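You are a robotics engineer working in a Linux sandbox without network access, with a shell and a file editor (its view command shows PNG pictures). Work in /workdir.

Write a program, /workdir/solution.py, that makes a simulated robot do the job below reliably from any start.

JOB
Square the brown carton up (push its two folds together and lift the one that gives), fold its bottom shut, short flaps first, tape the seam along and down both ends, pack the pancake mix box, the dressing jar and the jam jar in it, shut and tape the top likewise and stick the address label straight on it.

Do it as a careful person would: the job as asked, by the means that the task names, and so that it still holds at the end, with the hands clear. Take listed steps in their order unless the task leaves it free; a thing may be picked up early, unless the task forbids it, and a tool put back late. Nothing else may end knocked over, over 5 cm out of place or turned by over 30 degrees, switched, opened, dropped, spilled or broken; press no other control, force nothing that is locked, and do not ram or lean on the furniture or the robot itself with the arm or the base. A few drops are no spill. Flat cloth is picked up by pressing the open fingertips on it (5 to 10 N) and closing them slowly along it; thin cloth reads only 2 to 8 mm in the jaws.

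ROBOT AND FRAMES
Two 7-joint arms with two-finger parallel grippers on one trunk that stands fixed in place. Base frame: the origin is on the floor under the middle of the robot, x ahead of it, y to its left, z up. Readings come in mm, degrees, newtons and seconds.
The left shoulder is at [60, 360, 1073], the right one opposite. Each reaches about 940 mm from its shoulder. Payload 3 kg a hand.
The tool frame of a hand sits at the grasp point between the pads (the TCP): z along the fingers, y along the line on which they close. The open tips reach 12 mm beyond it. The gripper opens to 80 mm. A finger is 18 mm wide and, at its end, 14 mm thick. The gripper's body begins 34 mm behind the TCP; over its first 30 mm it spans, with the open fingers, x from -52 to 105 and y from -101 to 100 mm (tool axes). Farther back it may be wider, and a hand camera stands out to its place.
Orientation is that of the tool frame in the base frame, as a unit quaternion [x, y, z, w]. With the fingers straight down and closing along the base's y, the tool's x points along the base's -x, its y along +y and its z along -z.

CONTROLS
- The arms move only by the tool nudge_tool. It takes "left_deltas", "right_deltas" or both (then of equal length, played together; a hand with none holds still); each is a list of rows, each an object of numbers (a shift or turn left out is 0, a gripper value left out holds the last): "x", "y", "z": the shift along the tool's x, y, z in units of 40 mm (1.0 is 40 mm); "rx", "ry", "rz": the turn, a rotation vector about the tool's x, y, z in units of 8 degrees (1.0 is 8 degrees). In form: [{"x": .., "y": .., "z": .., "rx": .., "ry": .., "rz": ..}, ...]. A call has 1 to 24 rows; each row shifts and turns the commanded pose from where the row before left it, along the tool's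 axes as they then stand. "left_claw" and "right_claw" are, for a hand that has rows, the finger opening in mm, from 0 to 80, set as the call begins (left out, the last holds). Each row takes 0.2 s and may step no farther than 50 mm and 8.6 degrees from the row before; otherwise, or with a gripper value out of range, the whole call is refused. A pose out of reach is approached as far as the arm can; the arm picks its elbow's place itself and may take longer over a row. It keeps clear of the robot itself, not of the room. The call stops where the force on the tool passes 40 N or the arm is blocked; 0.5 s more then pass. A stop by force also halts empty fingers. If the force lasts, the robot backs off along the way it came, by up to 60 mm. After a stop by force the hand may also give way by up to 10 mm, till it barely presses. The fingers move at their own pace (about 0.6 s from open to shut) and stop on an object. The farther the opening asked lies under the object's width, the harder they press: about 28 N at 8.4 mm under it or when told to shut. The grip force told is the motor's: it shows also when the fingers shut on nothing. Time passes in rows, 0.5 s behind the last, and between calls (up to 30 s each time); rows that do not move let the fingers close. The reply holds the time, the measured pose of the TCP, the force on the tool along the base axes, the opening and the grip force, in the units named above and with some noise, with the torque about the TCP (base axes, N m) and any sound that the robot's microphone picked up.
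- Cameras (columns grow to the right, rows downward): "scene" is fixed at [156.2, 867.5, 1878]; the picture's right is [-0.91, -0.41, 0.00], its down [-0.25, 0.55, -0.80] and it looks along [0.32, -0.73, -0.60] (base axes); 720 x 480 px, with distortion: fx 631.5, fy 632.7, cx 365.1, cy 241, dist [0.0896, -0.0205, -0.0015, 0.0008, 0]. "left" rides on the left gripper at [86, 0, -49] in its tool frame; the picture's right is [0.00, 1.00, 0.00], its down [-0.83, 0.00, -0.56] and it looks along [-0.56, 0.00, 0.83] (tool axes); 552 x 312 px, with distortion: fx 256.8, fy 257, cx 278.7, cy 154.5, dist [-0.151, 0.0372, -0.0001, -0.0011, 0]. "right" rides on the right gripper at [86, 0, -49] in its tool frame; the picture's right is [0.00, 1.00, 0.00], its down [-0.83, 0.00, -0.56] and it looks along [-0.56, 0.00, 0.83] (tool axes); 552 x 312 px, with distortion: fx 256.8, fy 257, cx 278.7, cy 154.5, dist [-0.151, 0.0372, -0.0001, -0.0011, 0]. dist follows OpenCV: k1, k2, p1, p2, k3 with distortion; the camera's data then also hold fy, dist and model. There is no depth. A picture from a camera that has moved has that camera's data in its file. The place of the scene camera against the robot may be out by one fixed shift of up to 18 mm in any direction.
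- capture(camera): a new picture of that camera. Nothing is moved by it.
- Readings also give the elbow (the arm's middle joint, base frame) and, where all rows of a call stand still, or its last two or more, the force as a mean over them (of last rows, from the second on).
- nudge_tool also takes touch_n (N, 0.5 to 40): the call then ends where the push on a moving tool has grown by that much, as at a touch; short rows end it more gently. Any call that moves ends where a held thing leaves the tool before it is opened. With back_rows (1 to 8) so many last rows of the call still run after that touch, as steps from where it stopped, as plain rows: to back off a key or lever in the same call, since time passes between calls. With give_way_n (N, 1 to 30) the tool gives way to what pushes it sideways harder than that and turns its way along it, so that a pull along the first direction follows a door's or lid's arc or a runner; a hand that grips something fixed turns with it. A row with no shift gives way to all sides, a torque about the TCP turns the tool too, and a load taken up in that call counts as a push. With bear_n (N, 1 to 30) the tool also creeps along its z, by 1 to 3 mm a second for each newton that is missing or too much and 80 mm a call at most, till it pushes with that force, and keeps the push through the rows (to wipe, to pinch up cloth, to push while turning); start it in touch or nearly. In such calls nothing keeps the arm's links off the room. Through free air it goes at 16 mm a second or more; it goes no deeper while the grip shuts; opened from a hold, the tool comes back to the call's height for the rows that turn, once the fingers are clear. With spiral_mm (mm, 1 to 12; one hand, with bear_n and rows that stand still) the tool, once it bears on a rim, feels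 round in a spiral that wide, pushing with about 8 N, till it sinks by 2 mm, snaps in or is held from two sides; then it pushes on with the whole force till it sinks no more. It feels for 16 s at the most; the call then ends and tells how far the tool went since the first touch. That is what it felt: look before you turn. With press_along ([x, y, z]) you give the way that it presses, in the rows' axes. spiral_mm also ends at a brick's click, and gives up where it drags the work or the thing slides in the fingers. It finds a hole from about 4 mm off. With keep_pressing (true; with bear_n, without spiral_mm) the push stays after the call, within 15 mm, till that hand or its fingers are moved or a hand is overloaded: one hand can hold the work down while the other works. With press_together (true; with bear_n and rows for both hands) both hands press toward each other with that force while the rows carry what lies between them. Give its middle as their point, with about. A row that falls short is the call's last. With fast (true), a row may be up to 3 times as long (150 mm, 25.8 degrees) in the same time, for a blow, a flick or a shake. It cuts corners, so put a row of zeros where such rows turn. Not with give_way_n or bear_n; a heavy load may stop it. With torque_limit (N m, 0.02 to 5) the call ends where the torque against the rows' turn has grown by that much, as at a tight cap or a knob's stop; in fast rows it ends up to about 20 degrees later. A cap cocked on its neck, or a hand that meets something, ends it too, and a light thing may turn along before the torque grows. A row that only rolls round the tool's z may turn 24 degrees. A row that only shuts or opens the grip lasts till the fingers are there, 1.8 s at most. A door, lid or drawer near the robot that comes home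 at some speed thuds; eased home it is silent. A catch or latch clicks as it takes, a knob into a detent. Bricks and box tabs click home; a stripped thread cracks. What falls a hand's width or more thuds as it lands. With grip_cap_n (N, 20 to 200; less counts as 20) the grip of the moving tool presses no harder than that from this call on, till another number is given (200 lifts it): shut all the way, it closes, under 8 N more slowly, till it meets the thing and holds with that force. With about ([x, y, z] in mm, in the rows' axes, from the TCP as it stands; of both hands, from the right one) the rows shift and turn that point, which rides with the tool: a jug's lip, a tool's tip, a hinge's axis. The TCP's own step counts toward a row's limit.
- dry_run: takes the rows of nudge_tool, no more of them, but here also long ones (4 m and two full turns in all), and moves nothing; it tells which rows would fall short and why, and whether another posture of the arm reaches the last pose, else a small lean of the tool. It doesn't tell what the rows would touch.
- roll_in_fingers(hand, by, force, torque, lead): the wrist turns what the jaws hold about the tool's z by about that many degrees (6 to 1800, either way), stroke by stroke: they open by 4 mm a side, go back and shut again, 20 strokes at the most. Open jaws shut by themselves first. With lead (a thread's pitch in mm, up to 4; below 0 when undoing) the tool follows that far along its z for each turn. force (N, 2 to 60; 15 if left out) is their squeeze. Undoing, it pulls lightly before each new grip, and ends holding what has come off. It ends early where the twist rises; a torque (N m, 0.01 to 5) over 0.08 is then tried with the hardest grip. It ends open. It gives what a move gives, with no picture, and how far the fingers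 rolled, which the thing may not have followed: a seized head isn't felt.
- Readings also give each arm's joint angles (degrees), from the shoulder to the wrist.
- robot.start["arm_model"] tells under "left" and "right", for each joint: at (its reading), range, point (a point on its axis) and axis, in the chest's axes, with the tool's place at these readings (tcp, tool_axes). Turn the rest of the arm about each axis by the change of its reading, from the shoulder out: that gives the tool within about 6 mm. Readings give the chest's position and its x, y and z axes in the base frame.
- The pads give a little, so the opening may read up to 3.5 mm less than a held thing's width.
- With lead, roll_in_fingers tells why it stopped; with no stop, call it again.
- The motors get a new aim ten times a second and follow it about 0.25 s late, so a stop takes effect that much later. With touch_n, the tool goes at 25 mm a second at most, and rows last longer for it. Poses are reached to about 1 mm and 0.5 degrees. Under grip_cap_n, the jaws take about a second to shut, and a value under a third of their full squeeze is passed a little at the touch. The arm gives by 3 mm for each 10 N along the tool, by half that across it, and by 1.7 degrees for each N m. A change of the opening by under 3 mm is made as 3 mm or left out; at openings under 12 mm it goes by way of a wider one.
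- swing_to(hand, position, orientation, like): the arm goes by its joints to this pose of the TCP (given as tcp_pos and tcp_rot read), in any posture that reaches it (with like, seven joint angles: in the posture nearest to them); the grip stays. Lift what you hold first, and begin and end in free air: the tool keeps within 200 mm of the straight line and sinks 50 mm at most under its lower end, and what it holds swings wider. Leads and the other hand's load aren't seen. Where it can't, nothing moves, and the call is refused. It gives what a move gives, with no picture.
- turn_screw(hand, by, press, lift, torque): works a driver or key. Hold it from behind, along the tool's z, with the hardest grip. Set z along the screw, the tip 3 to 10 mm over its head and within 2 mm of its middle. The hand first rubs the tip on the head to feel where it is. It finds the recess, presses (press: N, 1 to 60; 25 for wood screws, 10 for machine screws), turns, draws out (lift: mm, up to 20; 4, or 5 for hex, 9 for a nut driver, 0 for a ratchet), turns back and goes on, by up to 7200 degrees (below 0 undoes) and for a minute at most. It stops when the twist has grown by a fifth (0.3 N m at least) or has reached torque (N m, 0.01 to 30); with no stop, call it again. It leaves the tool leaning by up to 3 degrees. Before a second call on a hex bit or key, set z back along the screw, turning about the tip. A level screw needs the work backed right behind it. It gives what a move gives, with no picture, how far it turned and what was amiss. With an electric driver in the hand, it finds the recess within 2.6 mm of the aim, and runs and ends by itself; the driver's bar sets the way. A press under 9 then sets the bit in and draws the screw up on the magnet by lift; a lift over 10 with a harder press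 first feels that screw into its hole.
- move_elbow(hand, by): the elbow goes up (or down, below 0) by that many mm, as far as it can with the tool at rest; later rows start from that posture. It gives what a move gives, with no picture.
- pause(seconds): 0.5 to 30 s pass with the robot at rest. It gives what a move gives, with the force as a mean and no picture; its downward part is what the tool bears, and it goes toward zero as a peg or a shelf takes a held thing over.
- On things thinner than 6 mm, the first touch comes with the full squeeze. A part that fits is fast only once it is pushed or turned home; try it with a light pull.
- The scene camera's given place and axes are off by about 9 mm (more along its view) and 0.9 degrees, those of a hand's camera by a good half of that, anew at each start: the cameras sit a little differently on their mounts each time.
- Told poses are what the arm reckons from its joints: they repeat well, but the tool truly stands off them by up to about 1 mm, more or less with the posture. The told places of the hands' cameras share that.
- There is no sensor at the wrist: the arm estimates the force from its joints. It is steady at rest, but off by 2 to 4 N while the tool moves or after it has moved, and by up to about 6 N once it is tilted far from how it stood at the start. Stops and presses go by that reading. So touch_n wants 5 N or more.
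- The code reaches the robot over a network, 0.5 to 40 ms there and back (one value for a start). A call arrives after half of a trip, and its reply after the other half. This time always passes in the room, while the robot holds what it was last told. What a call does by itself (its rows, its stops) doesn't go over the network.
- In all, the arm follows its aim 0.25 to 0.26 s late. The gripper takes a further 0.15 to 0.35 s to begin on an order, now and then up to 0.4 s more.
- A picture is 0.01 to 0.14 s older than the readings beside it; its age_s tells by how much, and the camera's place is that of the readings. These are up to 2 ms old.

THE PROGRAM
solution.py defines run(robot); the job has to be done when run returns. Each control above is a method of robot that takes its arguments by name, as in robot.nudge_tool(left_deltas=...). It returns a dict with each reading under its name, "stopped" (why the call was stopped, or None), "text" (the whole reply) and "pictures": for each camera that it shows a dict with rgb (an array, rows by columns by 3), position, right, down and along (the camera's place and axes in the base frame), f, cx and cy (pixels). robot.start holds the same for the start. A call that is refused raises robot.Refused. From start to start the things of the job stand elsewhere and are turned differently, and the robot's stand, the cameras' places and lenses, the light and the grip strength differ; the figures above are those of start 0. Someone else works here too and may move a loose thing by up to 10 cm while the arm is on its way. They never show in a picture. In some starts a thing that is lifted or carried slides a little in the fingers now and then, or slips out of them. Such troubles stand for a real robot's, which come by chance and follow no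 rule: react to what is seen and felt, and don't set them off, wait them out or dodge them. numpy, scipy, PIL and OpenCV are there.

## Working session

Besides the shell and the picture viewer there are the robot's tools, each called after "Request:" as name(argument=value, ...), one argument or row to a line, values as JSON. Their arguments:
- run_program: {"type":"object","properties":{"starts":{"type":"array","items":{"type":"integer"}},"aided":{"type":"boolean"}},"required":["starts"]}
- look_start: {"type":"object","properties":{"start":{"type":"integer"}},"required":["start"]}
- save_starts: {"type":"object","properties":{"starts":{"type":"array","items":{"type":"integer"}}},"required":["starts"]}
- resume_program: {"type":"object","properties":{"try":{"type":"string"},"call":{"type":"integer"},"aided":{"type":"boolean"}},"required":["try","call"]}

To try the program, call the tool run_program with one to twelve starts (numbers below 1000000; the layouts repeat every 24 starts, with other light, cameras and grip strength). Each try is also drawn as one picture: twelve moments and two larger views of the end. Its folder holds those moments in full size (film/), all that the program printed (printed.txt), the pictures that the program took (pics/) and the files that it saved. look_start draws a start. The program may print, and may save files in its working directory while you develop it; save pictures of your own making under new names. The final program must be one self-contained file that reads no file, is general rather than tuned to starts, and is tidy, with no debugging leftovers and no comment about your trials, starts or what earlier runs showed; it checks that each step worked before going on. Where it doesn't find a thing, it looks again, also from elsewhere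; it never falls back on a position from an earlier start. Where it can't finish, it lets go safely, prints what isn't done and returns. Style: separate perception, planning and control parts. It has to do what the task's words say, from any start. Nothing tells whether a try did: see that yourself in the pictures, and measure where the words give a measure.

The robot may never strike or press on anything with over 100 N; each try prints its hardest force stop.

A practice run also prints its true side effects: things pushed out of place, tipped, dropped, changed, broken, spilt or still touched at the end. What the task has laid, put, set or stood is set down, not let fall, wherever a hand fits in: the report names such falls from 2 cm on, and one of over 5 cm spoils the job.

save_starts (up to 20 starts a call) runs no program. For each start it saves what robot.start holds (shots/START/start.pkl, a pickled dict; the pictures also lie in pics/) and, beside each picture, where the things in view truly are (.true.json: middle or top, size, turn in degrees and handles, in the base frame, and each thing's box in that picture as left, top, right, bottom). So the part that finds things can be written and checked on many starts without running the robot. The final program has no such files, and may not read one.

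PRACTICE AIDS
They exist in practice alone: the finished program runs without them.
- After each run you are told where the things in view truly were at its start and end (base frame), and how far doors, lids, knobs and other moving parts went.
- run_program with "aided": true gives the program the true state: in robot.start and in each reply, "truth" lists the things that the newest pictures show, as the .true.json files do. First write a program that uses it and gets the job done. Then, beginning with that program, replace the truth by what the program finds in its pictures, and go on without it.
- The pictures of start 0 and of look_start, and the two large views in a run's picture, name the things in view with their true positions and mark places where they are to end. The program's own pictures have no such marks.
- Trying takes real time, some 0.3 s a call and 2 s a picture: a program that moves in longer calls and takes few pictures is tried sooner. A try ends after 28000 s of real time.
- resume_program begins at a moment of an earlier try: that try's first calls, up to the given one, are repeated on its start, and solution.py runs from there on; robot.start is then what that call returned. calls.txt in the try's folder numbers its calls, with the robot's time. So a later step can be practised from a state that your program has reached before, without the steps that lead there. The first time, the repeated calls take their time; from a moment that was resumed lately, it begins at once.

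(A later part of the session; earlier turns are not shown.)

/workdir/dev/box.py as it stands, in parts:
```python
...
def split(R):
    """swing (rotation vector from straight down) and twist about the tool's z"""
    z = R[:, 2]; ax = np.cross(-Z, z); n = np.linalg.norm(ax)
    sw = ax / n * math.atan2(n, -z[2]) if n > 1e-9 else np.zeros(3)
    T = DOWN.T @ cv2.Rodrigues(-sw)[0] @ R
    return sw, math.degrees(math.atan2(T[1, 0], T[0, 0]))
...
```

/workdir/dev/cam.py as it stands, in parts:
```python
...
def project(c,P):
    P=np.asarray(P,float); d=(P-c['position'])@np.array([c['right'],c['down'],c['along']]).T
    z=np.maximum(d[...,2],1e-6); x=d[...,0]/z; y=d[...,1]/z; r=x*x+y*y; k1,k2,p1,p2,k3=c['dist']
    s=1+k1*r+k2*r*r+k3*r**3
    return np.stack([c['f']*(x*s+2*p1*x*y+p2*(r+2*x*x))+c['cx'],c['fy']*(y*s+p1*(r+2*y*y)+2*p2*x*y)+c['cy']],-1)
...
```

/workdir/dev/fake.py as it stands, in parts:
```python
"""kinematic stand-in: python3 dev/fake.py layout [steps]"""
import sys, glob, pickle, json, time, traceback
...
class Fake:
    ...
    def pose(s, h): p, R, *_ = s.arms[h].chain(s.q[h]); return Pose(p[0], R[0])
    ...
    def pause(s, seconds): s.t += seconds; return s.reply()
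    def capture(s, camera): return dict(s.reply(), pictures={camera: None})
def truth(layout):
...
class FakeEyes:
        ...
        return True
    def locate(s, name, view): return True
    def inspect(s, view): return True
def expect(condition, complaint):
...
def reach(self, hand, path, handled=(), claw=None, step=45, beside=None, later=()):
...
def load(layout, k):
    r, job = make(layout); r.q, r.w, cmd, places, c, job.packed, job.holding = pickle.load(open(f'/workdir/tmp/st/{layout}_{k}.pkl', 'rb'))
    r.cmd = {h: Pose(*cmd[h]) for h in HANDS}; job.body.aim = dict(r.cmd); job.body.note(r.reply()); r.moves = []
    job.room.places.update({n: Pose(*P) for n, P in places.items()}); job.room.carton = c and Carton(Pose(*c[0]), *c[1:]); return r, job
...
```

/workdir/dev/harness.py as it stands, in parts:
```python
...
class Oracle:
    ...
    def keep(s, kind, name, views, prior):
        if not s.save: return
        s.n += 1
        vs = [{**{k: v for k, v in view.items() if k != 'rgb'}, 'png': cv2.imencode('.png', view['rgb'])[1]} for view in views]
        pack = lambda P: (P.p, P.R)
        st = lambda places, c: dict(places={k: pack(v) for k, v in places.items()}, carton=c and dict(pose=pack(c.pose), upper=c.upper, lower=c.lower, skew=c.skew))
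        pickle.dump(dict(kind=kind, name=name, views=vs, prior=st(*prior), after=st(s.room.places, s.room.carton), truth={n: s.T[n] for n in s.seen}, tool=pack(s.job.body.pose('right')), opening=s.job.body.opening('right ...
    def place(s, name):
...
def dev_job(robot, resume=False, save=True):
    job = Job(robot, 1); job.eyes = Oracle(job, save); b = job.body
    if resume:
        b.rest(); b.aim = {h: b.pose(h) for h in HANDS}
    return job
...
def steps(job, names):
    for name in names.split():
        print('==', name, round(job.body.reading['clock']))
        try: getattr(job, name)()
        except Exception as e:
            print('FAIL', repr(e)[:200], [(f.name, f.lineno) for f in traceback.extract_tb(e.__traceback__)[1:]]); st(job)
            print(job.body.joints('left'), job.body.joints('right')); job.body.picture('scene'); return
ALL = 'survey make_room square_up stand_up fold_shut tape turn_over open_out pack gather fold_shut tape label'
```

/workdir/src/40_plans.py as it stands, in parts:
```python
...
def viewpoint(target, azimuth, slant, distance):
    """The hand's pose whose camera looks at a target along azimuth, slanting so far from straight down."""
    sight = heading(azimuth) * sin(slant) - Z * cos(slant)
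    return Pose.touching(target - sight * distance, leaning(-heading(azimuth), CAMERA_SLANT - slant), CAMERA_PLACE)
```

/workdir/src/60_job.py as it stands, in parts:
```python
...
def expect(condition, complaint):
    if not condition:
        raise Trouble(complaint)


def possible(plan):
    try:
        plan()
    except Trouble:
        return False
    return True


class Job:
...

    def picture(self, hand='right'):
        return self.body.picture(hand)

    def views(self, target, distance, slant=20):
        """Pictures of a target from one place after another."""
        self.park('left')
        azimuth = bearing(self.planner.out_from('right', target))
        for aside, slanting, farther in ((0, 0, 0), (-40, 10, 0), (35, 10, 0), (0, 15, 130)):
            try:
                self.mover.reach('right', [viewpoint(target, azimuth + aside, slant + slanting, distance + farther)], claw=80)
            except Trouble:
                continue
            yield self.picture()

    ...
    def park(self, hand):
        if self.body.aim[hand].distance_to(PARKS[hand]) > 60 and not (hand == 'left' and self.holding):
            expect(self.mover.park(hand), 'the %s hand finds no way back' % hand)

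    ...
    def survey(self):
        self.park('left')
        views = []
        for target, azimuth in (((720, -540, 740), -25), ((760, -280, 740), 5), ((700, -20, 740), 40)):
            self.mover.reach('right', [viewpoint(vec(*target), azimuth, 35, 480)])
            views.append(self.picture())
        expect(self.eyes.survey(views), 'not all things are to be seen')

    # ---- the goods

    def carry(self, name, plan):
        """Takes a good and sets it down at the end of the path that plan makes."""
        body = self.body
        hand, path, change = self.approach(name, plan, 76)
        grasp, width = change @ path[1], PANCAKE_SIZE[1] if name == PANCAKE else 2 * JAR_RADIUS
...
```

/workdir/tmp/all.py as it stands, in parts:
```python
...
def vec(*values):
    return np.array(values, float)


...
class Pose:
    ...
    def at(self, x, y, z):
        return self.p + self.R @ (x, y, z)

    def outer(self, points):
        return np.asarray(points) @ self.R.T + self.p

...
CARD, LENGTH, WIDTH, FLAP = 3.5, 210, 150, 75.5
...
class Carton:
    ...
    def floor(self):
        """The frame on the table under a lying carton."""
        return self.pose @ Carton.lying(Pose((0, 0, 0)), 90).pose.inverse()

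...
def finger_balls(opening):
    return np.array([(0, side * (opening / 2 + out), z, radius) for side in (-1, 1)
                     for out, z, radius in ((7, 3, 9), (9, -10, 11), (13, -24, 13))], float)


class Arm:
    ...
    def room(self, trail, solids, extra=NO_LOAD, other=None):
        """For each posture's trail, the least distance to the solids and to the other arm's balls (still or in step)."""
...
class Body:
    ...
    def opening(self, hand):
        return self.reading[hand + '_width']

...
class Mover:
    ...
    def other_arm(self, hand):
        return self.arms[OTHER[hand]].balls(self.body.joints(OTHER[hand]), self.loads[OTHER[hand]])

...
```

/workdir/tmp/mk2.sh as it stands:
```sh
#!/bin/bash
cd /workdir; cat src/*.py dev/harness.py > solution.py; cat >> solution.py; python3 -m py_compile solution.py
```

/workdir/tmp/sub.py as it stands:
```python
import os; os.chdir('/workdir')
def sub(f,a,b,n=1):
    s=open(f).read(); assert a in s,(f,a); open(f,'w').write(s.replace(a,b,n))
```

View /workdir/tmp/m.png

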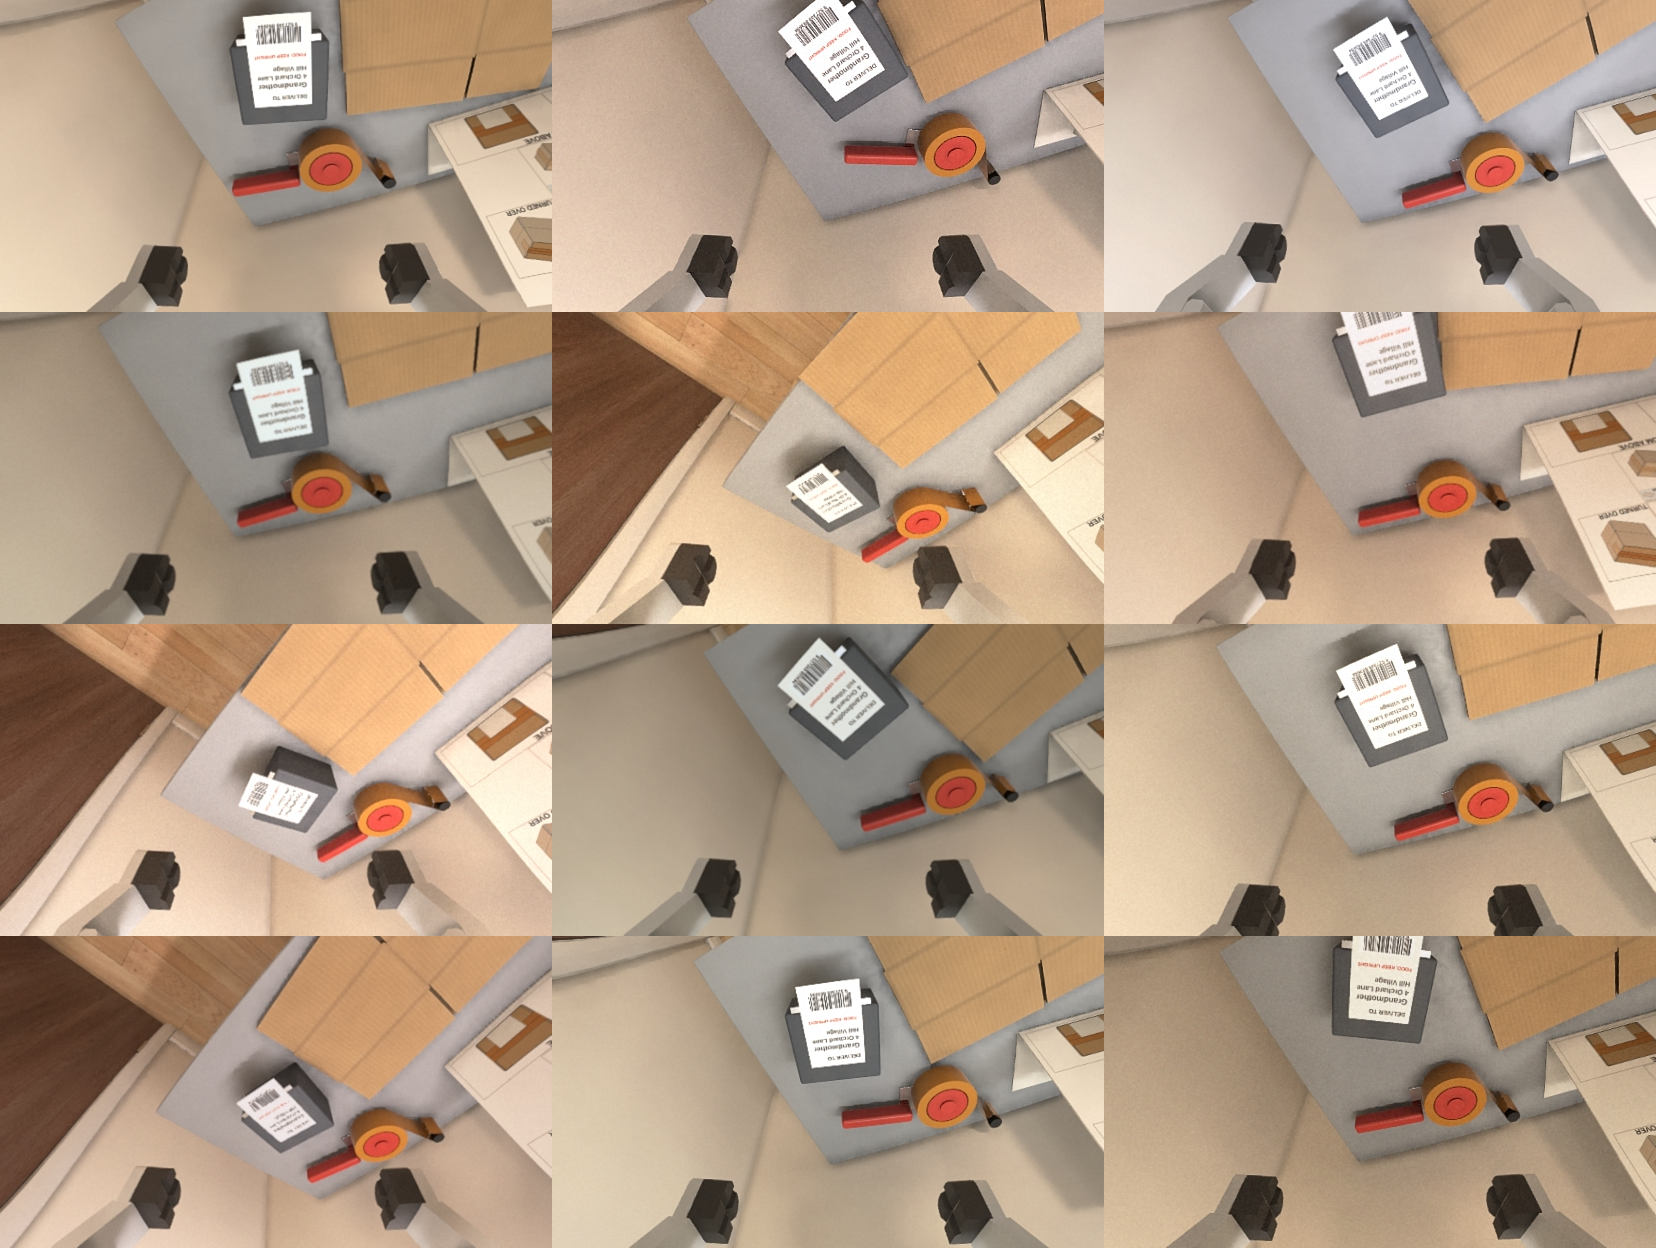

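```bash
cd /workdir && python3 - <<'E'
exec(open('/workdir/tmp/sub.py').read())
sub('src/60_job.py','''    def picture(self, hand='right'):
        return self.body.picture(hand)
''','''    def picture(self, hand='right'):
        """A picture, with the balls of the robot that may hide things in it."""
        picture, (middles, radii) = self.body.picture(hand), self.mover.other_arm(hand)
        fingers = finger_balls(self.body.opening(hand))
        hiding = np.vstack([np.column_stack([middles[0], radii]), np.column_stack([self.body.pose(hand).outer(fingers[:, :3]), fingers[:, 3]])])
        return dict(picture, hand=hand, hiding=hiding, tool=(self.body.pose(hand).p, self.body.pose(hand).R), opening=self.body.opening(hand))
''')
sub('src/60_job.py','''        self.park('left')
        views = []
        for target, azimuth in (((720, -540, 740), -25), ((760, -280, 740), 5), ((700, -20, 740), 40)):
            self.mover.reach('right', [viewpoint(vec(*target), azimuth, 35, 480)])
            views.append(self.picture())
        expect(self.eyes.survey(views), 'not all things are to be seen')
''','''        views = []
        for target, azimuth in (((720, -540, 740), -25), ((760, -280, 740), 5), ((700, -20, 740), 40)):
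            self.mover.reach('right', [viewpoint(vec(*target), azimuth, 35, 480)])
            views.append(self.picture())
        expect(self.eyes.survey(views), 'not all things are to be seen')
        self.park('left')
        middle = self.room.carton.floor().at(0, -WIDTH / 2, 0)
        for azimuth, slant, distance in ((170, 8, 340), (85, 24, 400), (0, 0, 280), (-80, 24, 340)):
            if possible(lambda: self.mover.reach('right', [viewpoint(middle, azimuth, slant, distance)])):
                views.append(self.picture())
        self.eyes.calibrate(views)
''')
sub('dev/harness.py','''    def inspect(s, view):''','''    def calibrate(s, views): s.keep('calibrate', None, views, (dict(s.room.places), s.room.carton))
    def inspect(s, view):''')
sub('dev/harness.py','''truth={n: s.T[n] for n in s.seen},''','''truth={n: s.T[n] for n in (s.seen if name or kind == 'inspect' else s.T)},''')
sub('dev/fake.py','''    def locate(s, name, view): return True''','''    def calibrate(s, views): s.n = len(views)
    def locate(s, name, view): return True''')
sub('dev/fake.py','''pictures={camera: None}''','''pictures={camera: {}}''')
E
OMP_NUM_THREADS=1 python3 dev/fake.py 11:0:1 0:0:1 17 2>&1 | cut -c1-150
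tmp/mk2.sh <<'E'
def run(robot):
    job = dev_job(robot); steps(job, ALL)
E
```

```text
11:0 survey    t  24 n 15 cpu  1 swings 0 gap 126 (27, 4) (20, 4) (293, 'jam j') (217, 'leafl') 
11:1 make_room t  41 n 24 cpu  0 swings 0 gap 331 (27, 4) (44, 7) (388, 'panca') (53, 'table') 
11 end 41 24
0:0 survey    t  24 n 15 cpu  1 swings 0 gap 205 (23, 4) (28, 4) (406, 'table') (200, 'leafl') 
0:1 make_room t  79 n 54 cpu  1 swings 0 gap  80 (27, 4) (17, 4) (399, 'panca') (28, 'dress') 
0 end 79 54 d p
17:0 survey    t  24 n 15 cpu  1 swings 0 gap  30 (27, 4) (43, 7) (299, 'panca') (217, 'leafl') 
17:1 make_room t  62 n 39 cpu  1 swings 0 gap  90 (27, 4) (39, 4) (405, 'panca') (31, 'panca') 
17:2 square_up t 121 n 62 cpu  1 swings 1 gap  88 (16, 7) (46, 7) (-1, 'table') (18, 'label') 
17:3 stand_up  t 159 n 76 cpu  2 swings 0 gap  71 (13, 4) (33, 4) (88, 'table') (329, 'table') 
17:4 fold_shut t 265 n119 cpu  4 swings 0 gap  -1 (26, 4) (36, 7) (160, 'table') (156, 'leafl') ([1482, 1141], [18, 20])
17:5 tape      t 455 n197 cpu  5 swings 1 gap  18 (27, 4) (11, 4) (124, 'panca') (12, 'tape ') 
17:6 turn_over t 515 n222 cpu  4 swings 1 gap 175 (19, 4) (20, 2) (11, 'table') (23, 'table') 
17:7 open_out  t 639 n295 cpu  6 swings 0 gap  47 (27, 4) (28, 4) (13, 'panca') (10, 'panca') 
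17:8 pack      t 731 n350 cpu  4 swings 1 gap  66 (28, 4) (15, 4) (394, 'dress') (12, 'dress') 
17:9 gather    t 765 n364 cpu  0 swings 0 gap 124 (28, 4) (44, 7) (83, 'table') (37, 'label') 
17:10 fold_shut t 877 n409 cpu  5 swings 1 gap  -1 (25, 2) (30, 7) (63, 'jam j') (42, 'dress') ([1482, 1141], [18, 20])
17:11 tape      t1068 n487 cpu  6 swings 1 gap  18 (25, 2) (14, 4) (67, 'jam j') (12, 'tape ') 
17:12 label     t1156 n535 cpu  2 swings 1 gap 302 (27, 4) (21, 7) (417, 'table') (33, 'label') 
17 end 1156 535 p d j d d p* d* j*
```

Request:
run_program(
  starts=[19,21,10],
  aided=true,
)

```text
start 19: the program ran to its end; ended at 149 s after 97 calls; force stops 0; side effects: none; picture: runs/065_start19/film.png
truly, at the start (base frame, mm): brown carton middle [698.0, -269.0, 742.0], turned -74.0 degrees; pancake mix box middle [786.0, 38.0, 761.0], turned 53.0 degrees; brown carton inside top [655.0, -282.0, 818.0], turned -74.0 degrees; dressing jar middle [692.0, -98.0, 772.0], turned 27.0 degrees; jam jar middle [665.0, -20.0, 772.0], turned -177.0 degrees; address label middle [731.0, -594.0, 815.0], turned -71.0 degrees; brown carton back bottom flap middle [654.0, -438.0, 751.0], turned to 0.0 degrees (shut 90.0, open 0.0); brown carton right bottom flap middle [666.0, -466.0, 744.0], turned to -0.0 degrees (shut 90.0, open 0.0); brown carton front bottom flap middle [612.0, -294.0, 742.0], turned to 0.0 degrees (shut 90.0, open 0.0); brown carton left bottom flap middle [608.0, -264.0, 748.0], turned to 0.0 degrees (shut 90.0, open 0.0); brown carton back wall middle [739.0, -413.0, 751.0], turned to 178.0 degrees (shut 90.0, open 0.0); label feeder middle [756.0, -586.0, 777.0], turned -71.0 degrees; brown carton left wall middle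 [689.0, -241.0, 748.0], turned to 2.0 degrees (shut 90.0, open 0.0); brown carton left top flap middle [771.0, -217.0, 748.0], turned to 0.0 degrees (shut 90.0, open 0.0); brown carton front top flap middle [783.0, -245.0, 742.0], turned to 0.0 degrees (shut 90.0, open 0.0); leaflet middle [971.0, -120.0, 885.0], turned -90.0 degrees
truly, at the end (base frame, mm): brown carton middle [628.0, -328.0, 742.0], turned -90.0 degrees; pancake mix box middle [786.0, 38.0, 761.0], turned 53.0 degrees; dressing jar middle [589.0, 55.0, 772.0], turned 28.0 degrees; jam jar middle [679.0, 71.0, 772.0], turned -177.0 degrees; address label middle [731.0, -594.0, 815.0], turned -71.0 degrees; brown carton back wall middle [628.0, -353.0, 893.0], turned to 99.6 degrees (shut 90.0, open 0.0); brown carton back bottom flap middle [539.0, -352.0, 893.0], turned to 0.0 degrees (shut 90.0, open 0.0); brown carton back top flap middle [716.0, -353.0, 893.0], turned to 0.0 degrees (shut 90.0, open 0.0); brown carton left wall middle [628.0, -233.0, 818.0], turned to 80.4 degrees (shut 90.0, open 0.0); brown carton left bottom flap middle [543.0, -233.0, 818.0], turned to 0.0 degrees (shut 90.0, open 0.0); brown carton right wall middle [627.0, -447.0, 817.0], turned to 80.4 degrees (shut 90.0, open 0.0); brown carton right bottom flap middle [542.0, -447.0, 817.0], turned to -0.0 degrees (shut 90.0, open 0.0); brown carton left top flap middle [713.0, -234.0, 818.0], turned to 0.0 degrees (shut 90.0, open 0.0); brown carton right top flap middle [712.0, -447.0, 817.0], turned to -0.0 degrees (shut 90.0, open 0.0); brown carton front bottom flap middle [539.0, -328.0, 742.0], turned to 0.1 degrees (shut 90.0, open 0.0); brown carton front top flap middle [716.0, -328.0, 742.0], turned to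 0.1 degrees (shut 90.0, open 0.0)
truly, parts that move: brown carton back bottom flap turns from 90 (shut) to 0 (open) degrees: 0 at the start, 0 to 0 on the way, 0 at the end; brown carton right bottom flap turns from 90 (shut) to 0 (open) degrees: -0 at the start, -0 to -0 on the way, -0 at the end; brown carton front bottom flap turns from 90 (shut) to 0 (open) degrees: 0 at the start, 0 to 0.1 on the way, 0.1 at the end; brown carton left bottom flap turns from 90 (shut) to 0 (open) degrees: 0 at the start, 0 to 0 on the way, 0 at the end; brown carton back wall turns from 90 (shut) to 0 (open) degrees: 178 at the start, 45 to 178 on the way, 99.6 at the end; brown carton left wall turns from 90 (shut) to 0 (open) degrees: 2 at the start, 2 to 135 on the way, 80.4 at the end; brown carton left top flap turns from 90 (shut) to 0 (open) degrees: 0 at the start, 0 to 0 on the way, 0 at the end; brown carton front top flap turns from 90 (shut) to 0 (open) degrees: 0 at the start, 0 to 0.1 on the way, 0.1 at the end
== survey 0
  survey misses tape gun
  survey tabl [ 793.5 -323.5] 0 leaf [ 971. -120.] 0 panc [786.  38.] 53 dres [692. -98.] 0 jam  [665. -20.] 0 labe [ 756. -586.] 19 floor [ 698. -269.] 16.0
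== make_room 25
  t28 carton [ 698.  -269.   818.5] yaw 16.0 [0 0 0 0] 2.0
  see jam jar [665. -20.] 0 
  see jam jar [665. -20.] 0 
  see dressing jar [692. -98.] 0 
  see dressing jar [692. -98.] 0 
  t87 carton [ 607.  -220.   818.5] yaw 5.0 [0 0 0 0] 2.0
== square_up 87
  t149 carton [ 628.  -328.   818.5] yaw 0.0 [0 0 0 0] 80.4
== stand_up 149
FAIL Trouble('the left hand cannot reach there') [('stand_up', 1435), ('best', 856)]
 t149 L [ 399.6  230.  1099.5] F[-0.5 -0.2 -0.3] w30.2 R [ 587.8 -328.4 1108.1] F[1.2 0.6 1. ] w80.0
[[ -4.  -37.1  21.8 146.9  13.9  68.7   8.3]] [[  7.4   3.8  -4.1 106.    0.3  83.9  -0.3]]

start 21: the program ran to its end; ended at 31 s after 30 calls; force stops 0; side effects: none; picture: runs/065_start21/film.png
truly, at the start (base frame, mm): pancake mix box middle [696.0, 43.0, 761.0], turned 90.0 degrees; brown carton inside top [615.0, -281.0, 818.0], turned -67.0 degrees; dressing jar middle [817.0, 80.0, 772.0], turned -142.0 degrees; jam jar middle [774.0, -73.0, 772.0], turned 9.0 degrees; address label middle [628.0, -643.0, 815.0], turned -115.0 degrees; brown carton left bottom flap middle [566.0, -269.0, 748.0], turned to 0.0 degrees (shut 90.0, open 0.0); brown carton front bottom flap middle [574.0, -298.0, 742.0], turned to 0.0 degrees (shut 90.0, open 0.0); brown carton back bottom flap middle [632.0, -436.0, 751.0], turned to 0.0 degrees (shut 90.0, open 0.0); brown carton right bottom flap middle [648.0, -463.0, 744.0], turned to -0.0 degrees (shut 90.0, open 0.0); brown carton left wall middle [644.0, -236.0, 748.0], turned to 2.0 degrees (shut 90.0, open 0.0); brown carton back wall middle [714.0, -402.0, 751.0], turned to 178.0 degrees (shut 90.0, open 0.0); label feeder middle [652.0, -654.0, 777.0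], turned -115.0 degrees; brown carton left top flap middle [723.0, -203.0, 748.0], turned to 0.0 degrees (shut 90.0, open 0.0)
truly, at the end (base frame, mm): pancake mix box middle [696.0, 43.0, 761.0], turned 90.0 degrees; brown carton inside top [615.0, -281.0, 818.0], turned -67.0 degrees; dressing jar middle [817.0, 80.0, 772.0], turned -142.0 degrees; jam jar middle [774.0, -73.0, 772.0], turned 9.0 degrees; address label middle [628.0, -643.0, 815.0], turned -115.0 degrees; brown carton back wall middle [714.0, -402.0, 751.0], turned to 178.0 degrees (shut 90.0, open 0.0); brown carton front bottom flap middle [574.0, -298.0, 742.0], turned to 0.0 degrees (shut 90.0, open 0.0); brown carton back bottom flap middle [632.0, -436.0, 751.0], turned to 0.0 degrees (shut 90.0, open 0.0); brown carton left wall middle [644.0, -236.0, 748.0], turned to 2.0 degrees (shut 90.0, open 0.0); brown carton left bottom flap middle [566.0, -269.0, 748.0], turned to 0.0 degrees (shut 90.0, open 0.0); brown carton front top flap middle [738.0, -229.0, 742.0], turned to 0.0 degrees (shut 90.0, open 0.0); brown carton back top flap middle [796.0, -368.0, 751.0], turned to 0.0 degrees (shut 90.0, open 0.0); brown carton left top flap middle [723.0, -203.0, 748.0], turned to 0.0 degrees (shut 90.0, open 0.0); label feeder middle [652.0, -654.0, 777.0], turned -115.0 degrees; red tape gun middle [942.0, -539.0, 769.0], turned 92.0 degrees; leaflet middle [956.0, -96.0, 885.0], turned -90.0 degrees
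truly, parts that move: brown carton left bottom flap turns from 90 (shut) to 0 (open) degrees: 0 at the start, 0 to 0 on the way, 0 at the end; brown carton front bottom flap turns from 90 (shut) to 0 (open) degrees: 0 at the start, 0 to 0 on the way, 0 at the end; brown carton back bottom flap turns from 90 (shut) to 0 (open) degrees: 0 at the start, 0 to 0 on the way, 0 at the end; brown carton right bottom flap turns from 90 (shut) to 0 (open) degrees: -0 at the start, -0 to -0 on the way, -0 at the end; brown carton left wall turns from 90 (shut) to 0 (open) degrees: 2 at the start, 2 to 2 on the way, 2 at the end; brown carton back wall turns from 90 (shut) to 0 (open) degrees: 178 at the start, 178 to 178 on the way, 178 at the end; brown carton left top flap turns from 90 (shut) to 0 (open) degrees: 0 at the start, 0 to 0 on the way, 0 at the end; brown carton back top flap turns from 90 (shut) to 0 (open) degrees: 0 at the start, 0 to 0 on the way, 0 at the end
== survey 0
  survey misses tape gun
  survey misses leaflet
  survey tabl [ 793.5 -323.5] 0 leaf [ 971. -120.] 0 panc [696.  43.] 90 dres [817.  80.] 0 jam  [774. -73.] 0 labe [ 652. -654.] -25 floor [ 656.4 -263.4] 23.0
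== make_room 27
FAIL KeyError('brown carton') [('make_room', 1396), ('inspect', 1303), ('inspect', 1704)]
 t31 L [ 400.   229.9 1100. ] F[ 1.1 -0.5 -0.4] w80.0 R [ 645.3 -334.5  964. ] F[-0.6  0.3  2.2] w80.0
[[ -5.2 -37.4  22.8 146.8  14.6  68.9   8. ]] [[  1.7  20.5   0.9 104.7  -0.4  68.5   0.2]]

start 10: the program ran to its end; ended at 146 s after 95 calls; force stops 0; side effects: none; picture: runs/065_start10/film.png
truly, at the start (base frame, mm): brown carton middle [681.0, -280.0, 742.0], turned -62.0 degrees; pancake mix box middle [621.0, 47.0, 761.0], turned -8.0 degrees; brown carton inside top [642.0, -301.0, 818.0], turned -62.0 degrees; dressing jar middle [804.0, -62.0, 772.0], turned 24.0 degrees; jam jar middle [730.0, 26.0, 772.0], turned 54.0 degrees; address label middle [661.0, -644.0, 815.0], turned -69.0 degrees; brown carton left bottom flap middle [592.0, -293.0, 748.0], turned to 0.0 degrees (shut 90.0, open 0.0); brown carton front bottom flap middle [603.0, -322.0, 742.0], turned to 0.0 degrees (shut 90.0, open 0.0)
truly, at the end (base frame, mm): brown carton middle [630.0, -327.0, 742.0], turned -90.0 degrees; pancake mix box middle [620.0, 85.0, 761.0], turned -8.0 degrees; brown carton inside top [586.0, -327.0, 818.0], turned -90.0 degrees; dressing jar middle [846.0, -50.0, 772.0], turned 24.0 degrees; jam jar middle [730.0, 26.0, 772.0], turned 54.0 degrees; address label middle [661.0, -644.0, 815.0], turned -69.0 degrees; brown carton back wall middle [630.0, -352.0, 893.0], turned to 99.7 degrees (shut 90.0, open 0.0); brown carton back bottom flap middle [541.0, -353.0, 893.0], turned to 0.0 degrees (shut 90.0, open 0.0); brown carton back top flap middle [719.0, -352.0, 893.0], turned to 0.0 degrees (shut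 90.0, open 0.0); brown carton left wall middle [630.0, -233.0, 818.0], turned to 80.3 degrees (shut 90.0, open 0.0); brown carton left bottom flap middle [545.0, -233.0, 818.0], turned to 0.0 degrees (shut 90.0, open 0.0); brown carton right wall middle [630.0, -447.0, 817.0], turned to 80.3 degrees (shut 90.0, open 0.0); brown carton right bottom flap middle [545.0, -447.0, 817.0], turned to -0.0 degrees (shut 90.0, open 0.0); brown carton left top flap middle [715.0, -233.0, 818.0], turned to 0.0 degrees (shut 90.0, open 0.0); brown carton right top flap middle [715.0, -447.0, 817.0], turned to -0.0 degrees (shut 90.0, open 0.0); brown carton front bottom flap middle [541.0, -327.0, 742.0], turned to 0.1 degrees (shut 90.0, open 0.0)
truly, parts that move: brown carton left bottom flap turns from 90 (shut) to 0 (open) degrees: 0 at the start, 0 to 0 on the way, 0 at the end; brown carton front bottom flap turns from 90 (shut) to 0 (open) degrees: 0 at the start, 0 to 0.1 on the way, 0.1 at the end; brown carton back bottom flap turns from 90 (shut) to 0 (open) degrees: 0 at the start, 0 to 0 on the way, 0 at the end; brown carton back wall turns from 90 (shut) to 0 (open) degrees: 178 at the start, 45 to 178 on the way, 99.7 at the end; brown carton left wall turns from 90 (shut) to 0 (open) degrees: 2 at the start, 2 to 135 on the way, 80.3 at the end; brown carton back top flap turns from 90 (shut) to 0 (open) degrees: 0 at the start, 0 to 0 on the way, 0 at the end; brown carton left top flap turns from 90 (shut) to 0 (open) degrees: 0 at the start, 0 to 0 on the way, 0 at the end; brown carton front top flap turns from 90 (shut) to 0 (open) degrees: 0 at the start, 0 to 0.1 on the way, 0.1 at the end
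== survey 0
  survey misses tape gun
  survey misses leaflet
  survey tabl [ 793.5 -323.5] 0 leaf [ 971. -120.] 0 panc [621.  47.] -8 dres [804. -62.] 0 jam  [730.  26.] 0 labe [ 685. -635.] 21 floor [ 681. -280.] 28.0
== make_room 25
  t28 carton [ 681.  -280.   818.5] yaw 28.0 [0 0 0 0] 2.0
  see pancake mix box [621.  47.] -8 
  see pancake mix box [621.  47.] -8 
  see dressing jar [804. -62.] 0 
  see dressing jar [804. -62.] 0 
  t84 carton [ 700.  -218.   818.5] yaw 11.0 [0 0 0 0] 2.0
== square_up 84
  t146 carton [ 630.  -327.   818.5] yaw 0.0 [0 0 0 0] 80.3
== stand_up 146
FAIL Trouble('the left hand cannot reach there') [('stand_up', 1435), ('best', 856)]
 t146 L [ 400.5  230.8 1098.9] F[-0.7 -0.7  2.3] w30.3 R [ 588.8 -327.8 1108.6] F[-0.8 -1.5  1.7] w80.1
[[ 60.9 -42.1 -34.5 146.3 -23.4  71.6  41.7]] [[  9.    4.   -5.6 105.7   0.3  84.1  -0.4]]
```

```bash
cd /workdir && tail -12 runs/065_start19/calls.txt | cut -c1-150; cat > tmp/t.py <<'E'
import pickle,glob,cv2,numpy as np
ims=[]
d=pickle.load(open('/workdir/runs/065_start19/look002.pkl','rb'))
ims=[cv2.imdecode(v['png'],1)[:,:,::-1] for v in d['views']]
fs=sorted(glob.glob('/workdir/runs/065_start19/look*.pkl'))
for f in (fs[2],fs[-1]):
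    ims.append(cv2.imdecode(pickle.load(open(f,'rb'))['views'][0]['png'],1)[:,:,::-1])
cv2.imwrite('/workdir/tmp/m.png',np.vstack([np.hstack(ims[i:i+3]) for i in range(0,9,3)]))
E
python3 tmp/t.py
```

```text
86 128.0 s nudge_tool
87 133.3 s nudge_tool
88 137.2 s nudge_tool
89 138.1 s nudge_tool
90 140.3 s nudge_tool
91 143.3 s swing_to
92 144.2 s nudge_tool
93 145.5 s nudge_tool
94 145.6 s dry_run
95 148.9 s nudge_tool
96 148.9 s capture
97 149.1 s captureTraceback (most recent call last):
  File "/workdir/tmp/t.py", line 8, in <module>
    cv2.imwrite('/workdir/tmp/m.png',np.vstack([np.hstack(ims[i:i+3]) for i in range(0,9,3)]))
                                     ~~~~~~~~~^^^^^^^^^^^^^^^^^^^^^^^^^^^^^^^^^^^^^^^^^^^^^^^
    return _nx.concatenate(arrs, 0, dtype=dtype, casting=casting)
           ~~~~~~~~~~~~~~~^^^^^^^^^^^^^^^^^^^^^^^^^^^^^^^^^^^^^^^
ValueError: all the input array dimensions except for the concatenation axis must match exactly, but along dimension 1, the array at index 0 has size 1656 and the array at index 2 has size 1104
```

View /workdir/tmp/m.png

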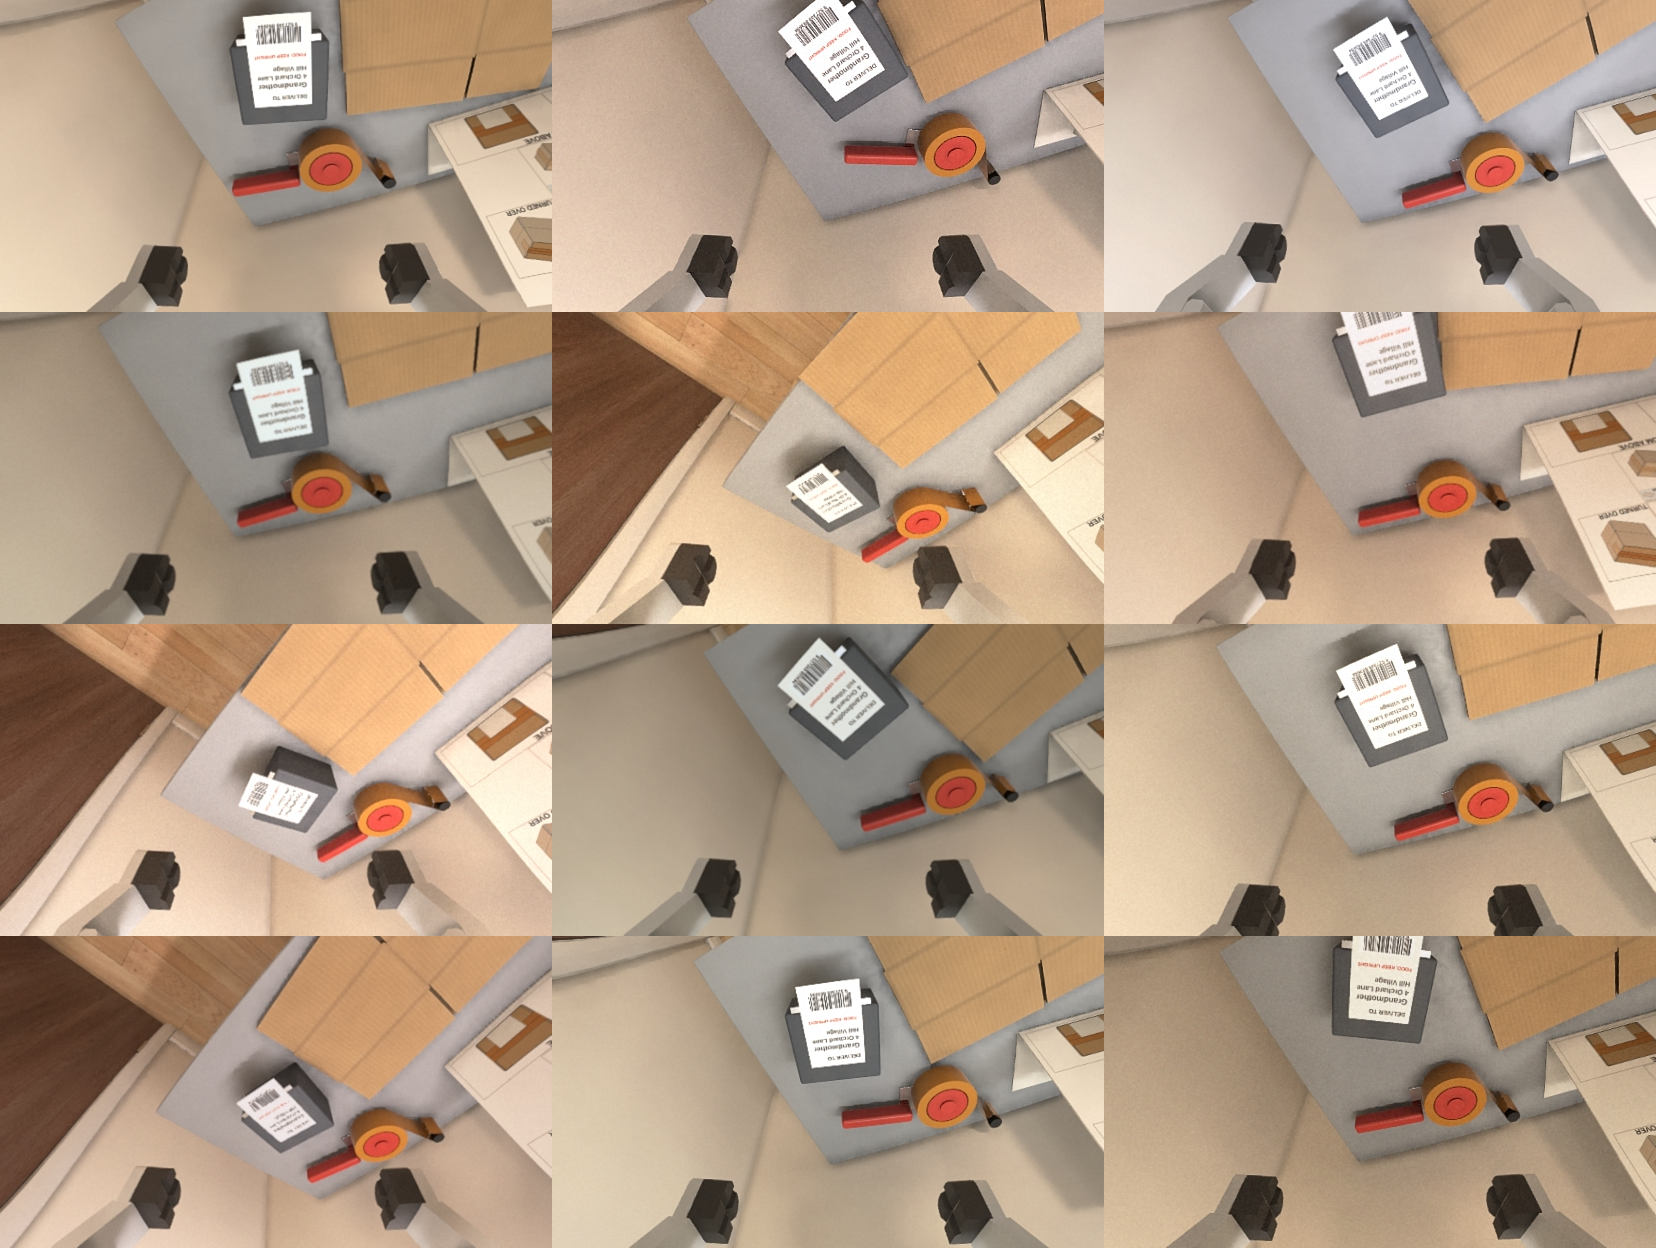

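```bash
cd /workdir && cat > tmp/vw.py <<'E'
"""vw.py cols scale file[:i] ... -> tmp/m.png"""
import pickle,glob,cv2,sys,numpy as np
cols,scale=int(sys.argv[1]),float(sys.argv[2]); ims=[]
for a in sys.argv[3:]:
    f,*i=a.split(':')
    vs=pickle.load(open(f,'rb'))['views']
    ims+=[cv2.resize(cv2.imdecode(v['png'],1)[:,:,::-1],None,fx=scale,fy=scale,interpolation=cv2.INTER_AREA) for v in ([vs[int(i[0])]] if i else vs)]
ims+=[ims[0]*0]*(-len(ims)%cols)
cv2.imwrite('/workdir/tmp/m.png',np.vstack([np.hstack(ims[i:i+cols]) for i in range(0,len(ims),cols)]))
E
python3 tmp/vw.py 3 0.8 runs/065_start19/look002.pkl runs/065_start19/look003.pkl $(ls runs/065_start19/look*.pkl | tail -1); sed -n 70,90p runs/065_start19/calls.txt | tr '\n' ';'
```

```text
70 88.7 s nudge_tool;71 88.7 s dry_run;72 92.1 s nudge_tool;73 93.6 s nudge_tool;74 95.4 s nudge_tool;75 98.6 s swing_to;76 100.1 s nudge_tool;77 101.7 s nudge_tool;78 102.8 s nudge_tool;79 104.9 s nudge_tool;80 110.2 s nudge_tool;81 115.6 s nudge_tool;82 116.3 s nudge_tool;83 118.4 s nudge_tool;84 120.1 s nudge_tool;85 125.5 s nudge_tool;86 128.0 s nudge_tool;87 133.3 s nudge_tool;88 137.2 s nudge_tool;89 138.1 s nudge_tool;90 140.3 s nudge_tool;
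```

View /workdir/tmp/m.png

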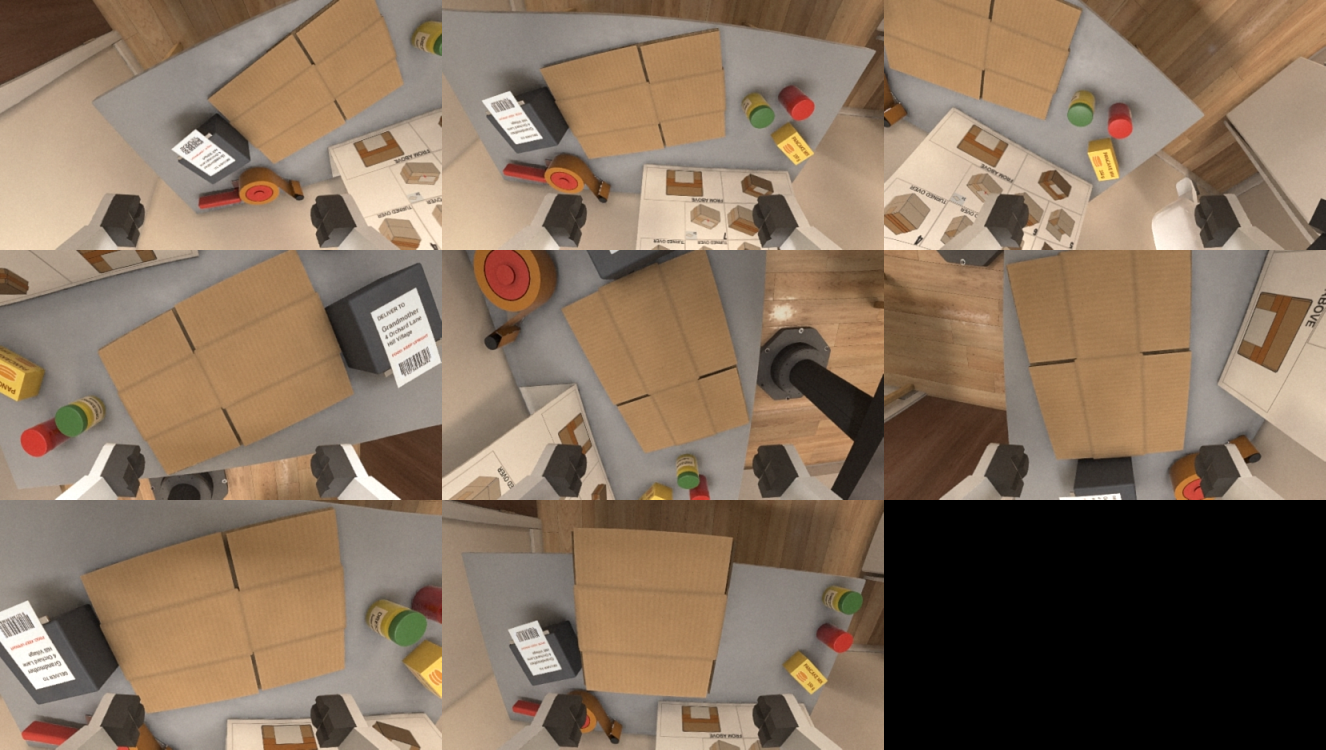

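```bash
cd /workdir && cat dev/cam.py && cat > tmp/t.py <<'E'
import pickle,glob,cv2,numpy as np,sys
sys.path.insert(0,'/workdir/dev'); from cam import *
ims=[]
for L in (19,21,10):
    d=pickle.load(open('/workdir/runs/065_start%d/look002.pkl'%L,'rb')); print([n for n in d['truth'] if 'carton' not in n], len(d['views']))
    v=d['views'][1]; v['rgb']=cv2.imdecode(v['png'],1)
    xs,ys=np.meshgrid(np.arange(1150,450,-2.5),np.arange(300,-950,-2.5),indexing='ij')
    P=np.stack([xs,ys,xs*0+740],-1).reshape(-1,3); uv=project(v,P).reshape(*xs.shape,2).astype(np.float32)
    im=cv2.remap(v['rgb'],uv[...,0],uv[...,1],1)[:,:,::-1].copy()
    cv2.rectangle(im,(int((300-150)/2.5),int((1150-1042)/2.5)),(int((300+797)/2.5),int((1150-545)/2.5)),(255,0,0),1); ims.append(im)
cv2.imwrite('/workdir/tmp/m.png',np.hstack(ims))
E
python3 tmp/t.py
```

```text
import numpy as np, json, cv2
def load(f):
    c=json.load(open(f.replace('.png','.json'))); c['rgb']=cv2.imread(f)[:,:,::-1].copy()
    for k in('position','right','down','along','dist'): c[k]=np.array(c[k],float)
    return c
def K(c): return np.array([[c['f'],0,c['cx']],[0,c['fy'],c['cy']],[0,0,1]])
def project(c,P):
    P=np.asarray(P,float); d=(P-c['position'])@np.array([c['right'],c['down'],c['along']]).T
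    z=np.maximum(d[...,2],1e-6); x=d[...,0]/z; y=d[...,1]/z; r=x*x+y*y; k1,k2,p1,p2,k3=c['dist']
    s=1+k1*r+k2*r*r+k3*r**3
    return np.stack([c['f']*(x*s+2*p1*x*y+p2*(r+2*x*x))+c['cx'],c['fy']*(y*s+p1*(r+2*y*y)+2*p2*x*y)+c['cy']],-1)
def ray(c,uv):
    n=cv2.undistortPointsIter(np.asarray(uv,float).reshape(-1,1,2),K(c),c['dist'],None,None,(3,30,1e-6)).reshape(-1,2)
    return np.c_[n,np.ones(len(n))]@np.array([c['right'],c['down'],c['along']])
def onz(c,uv,z):
    r=ray(c,uv); return c['position']+r*((z-c['position'][2])/r[:,2])[:,None]
def ortho(c,o,u,v,w,h,s=1.0):
    i,j=np.meshgrid(np.arange(int(w*s))/s,np.arange(int(h*s))/s)
    uv=project(c,np.asarray(o,float)+i[...,None]*np.asarray(u,float)+j[...,None]*np.asarray(v,float)).astype(np.float32)
    return cv2.remap(c['rgb'],uv[...,0],uv[...,1],cv2.INTER_CUBIC)
['pancake mix box', 'dressing jar', 'jam jar', 'address label', 'label feeder', 'leaflet', 'red tape gun'] 6
['pancake mix box', 'dressing jar', 'jam jar', 'address label', 'label feeder', 'leaflet', 'red tape gun'] 7
['pancake mix box', 'dressing jar', 'jam jar', 'address label', 'label feeder', 'red tape gun', 'leaflet'] 6
```

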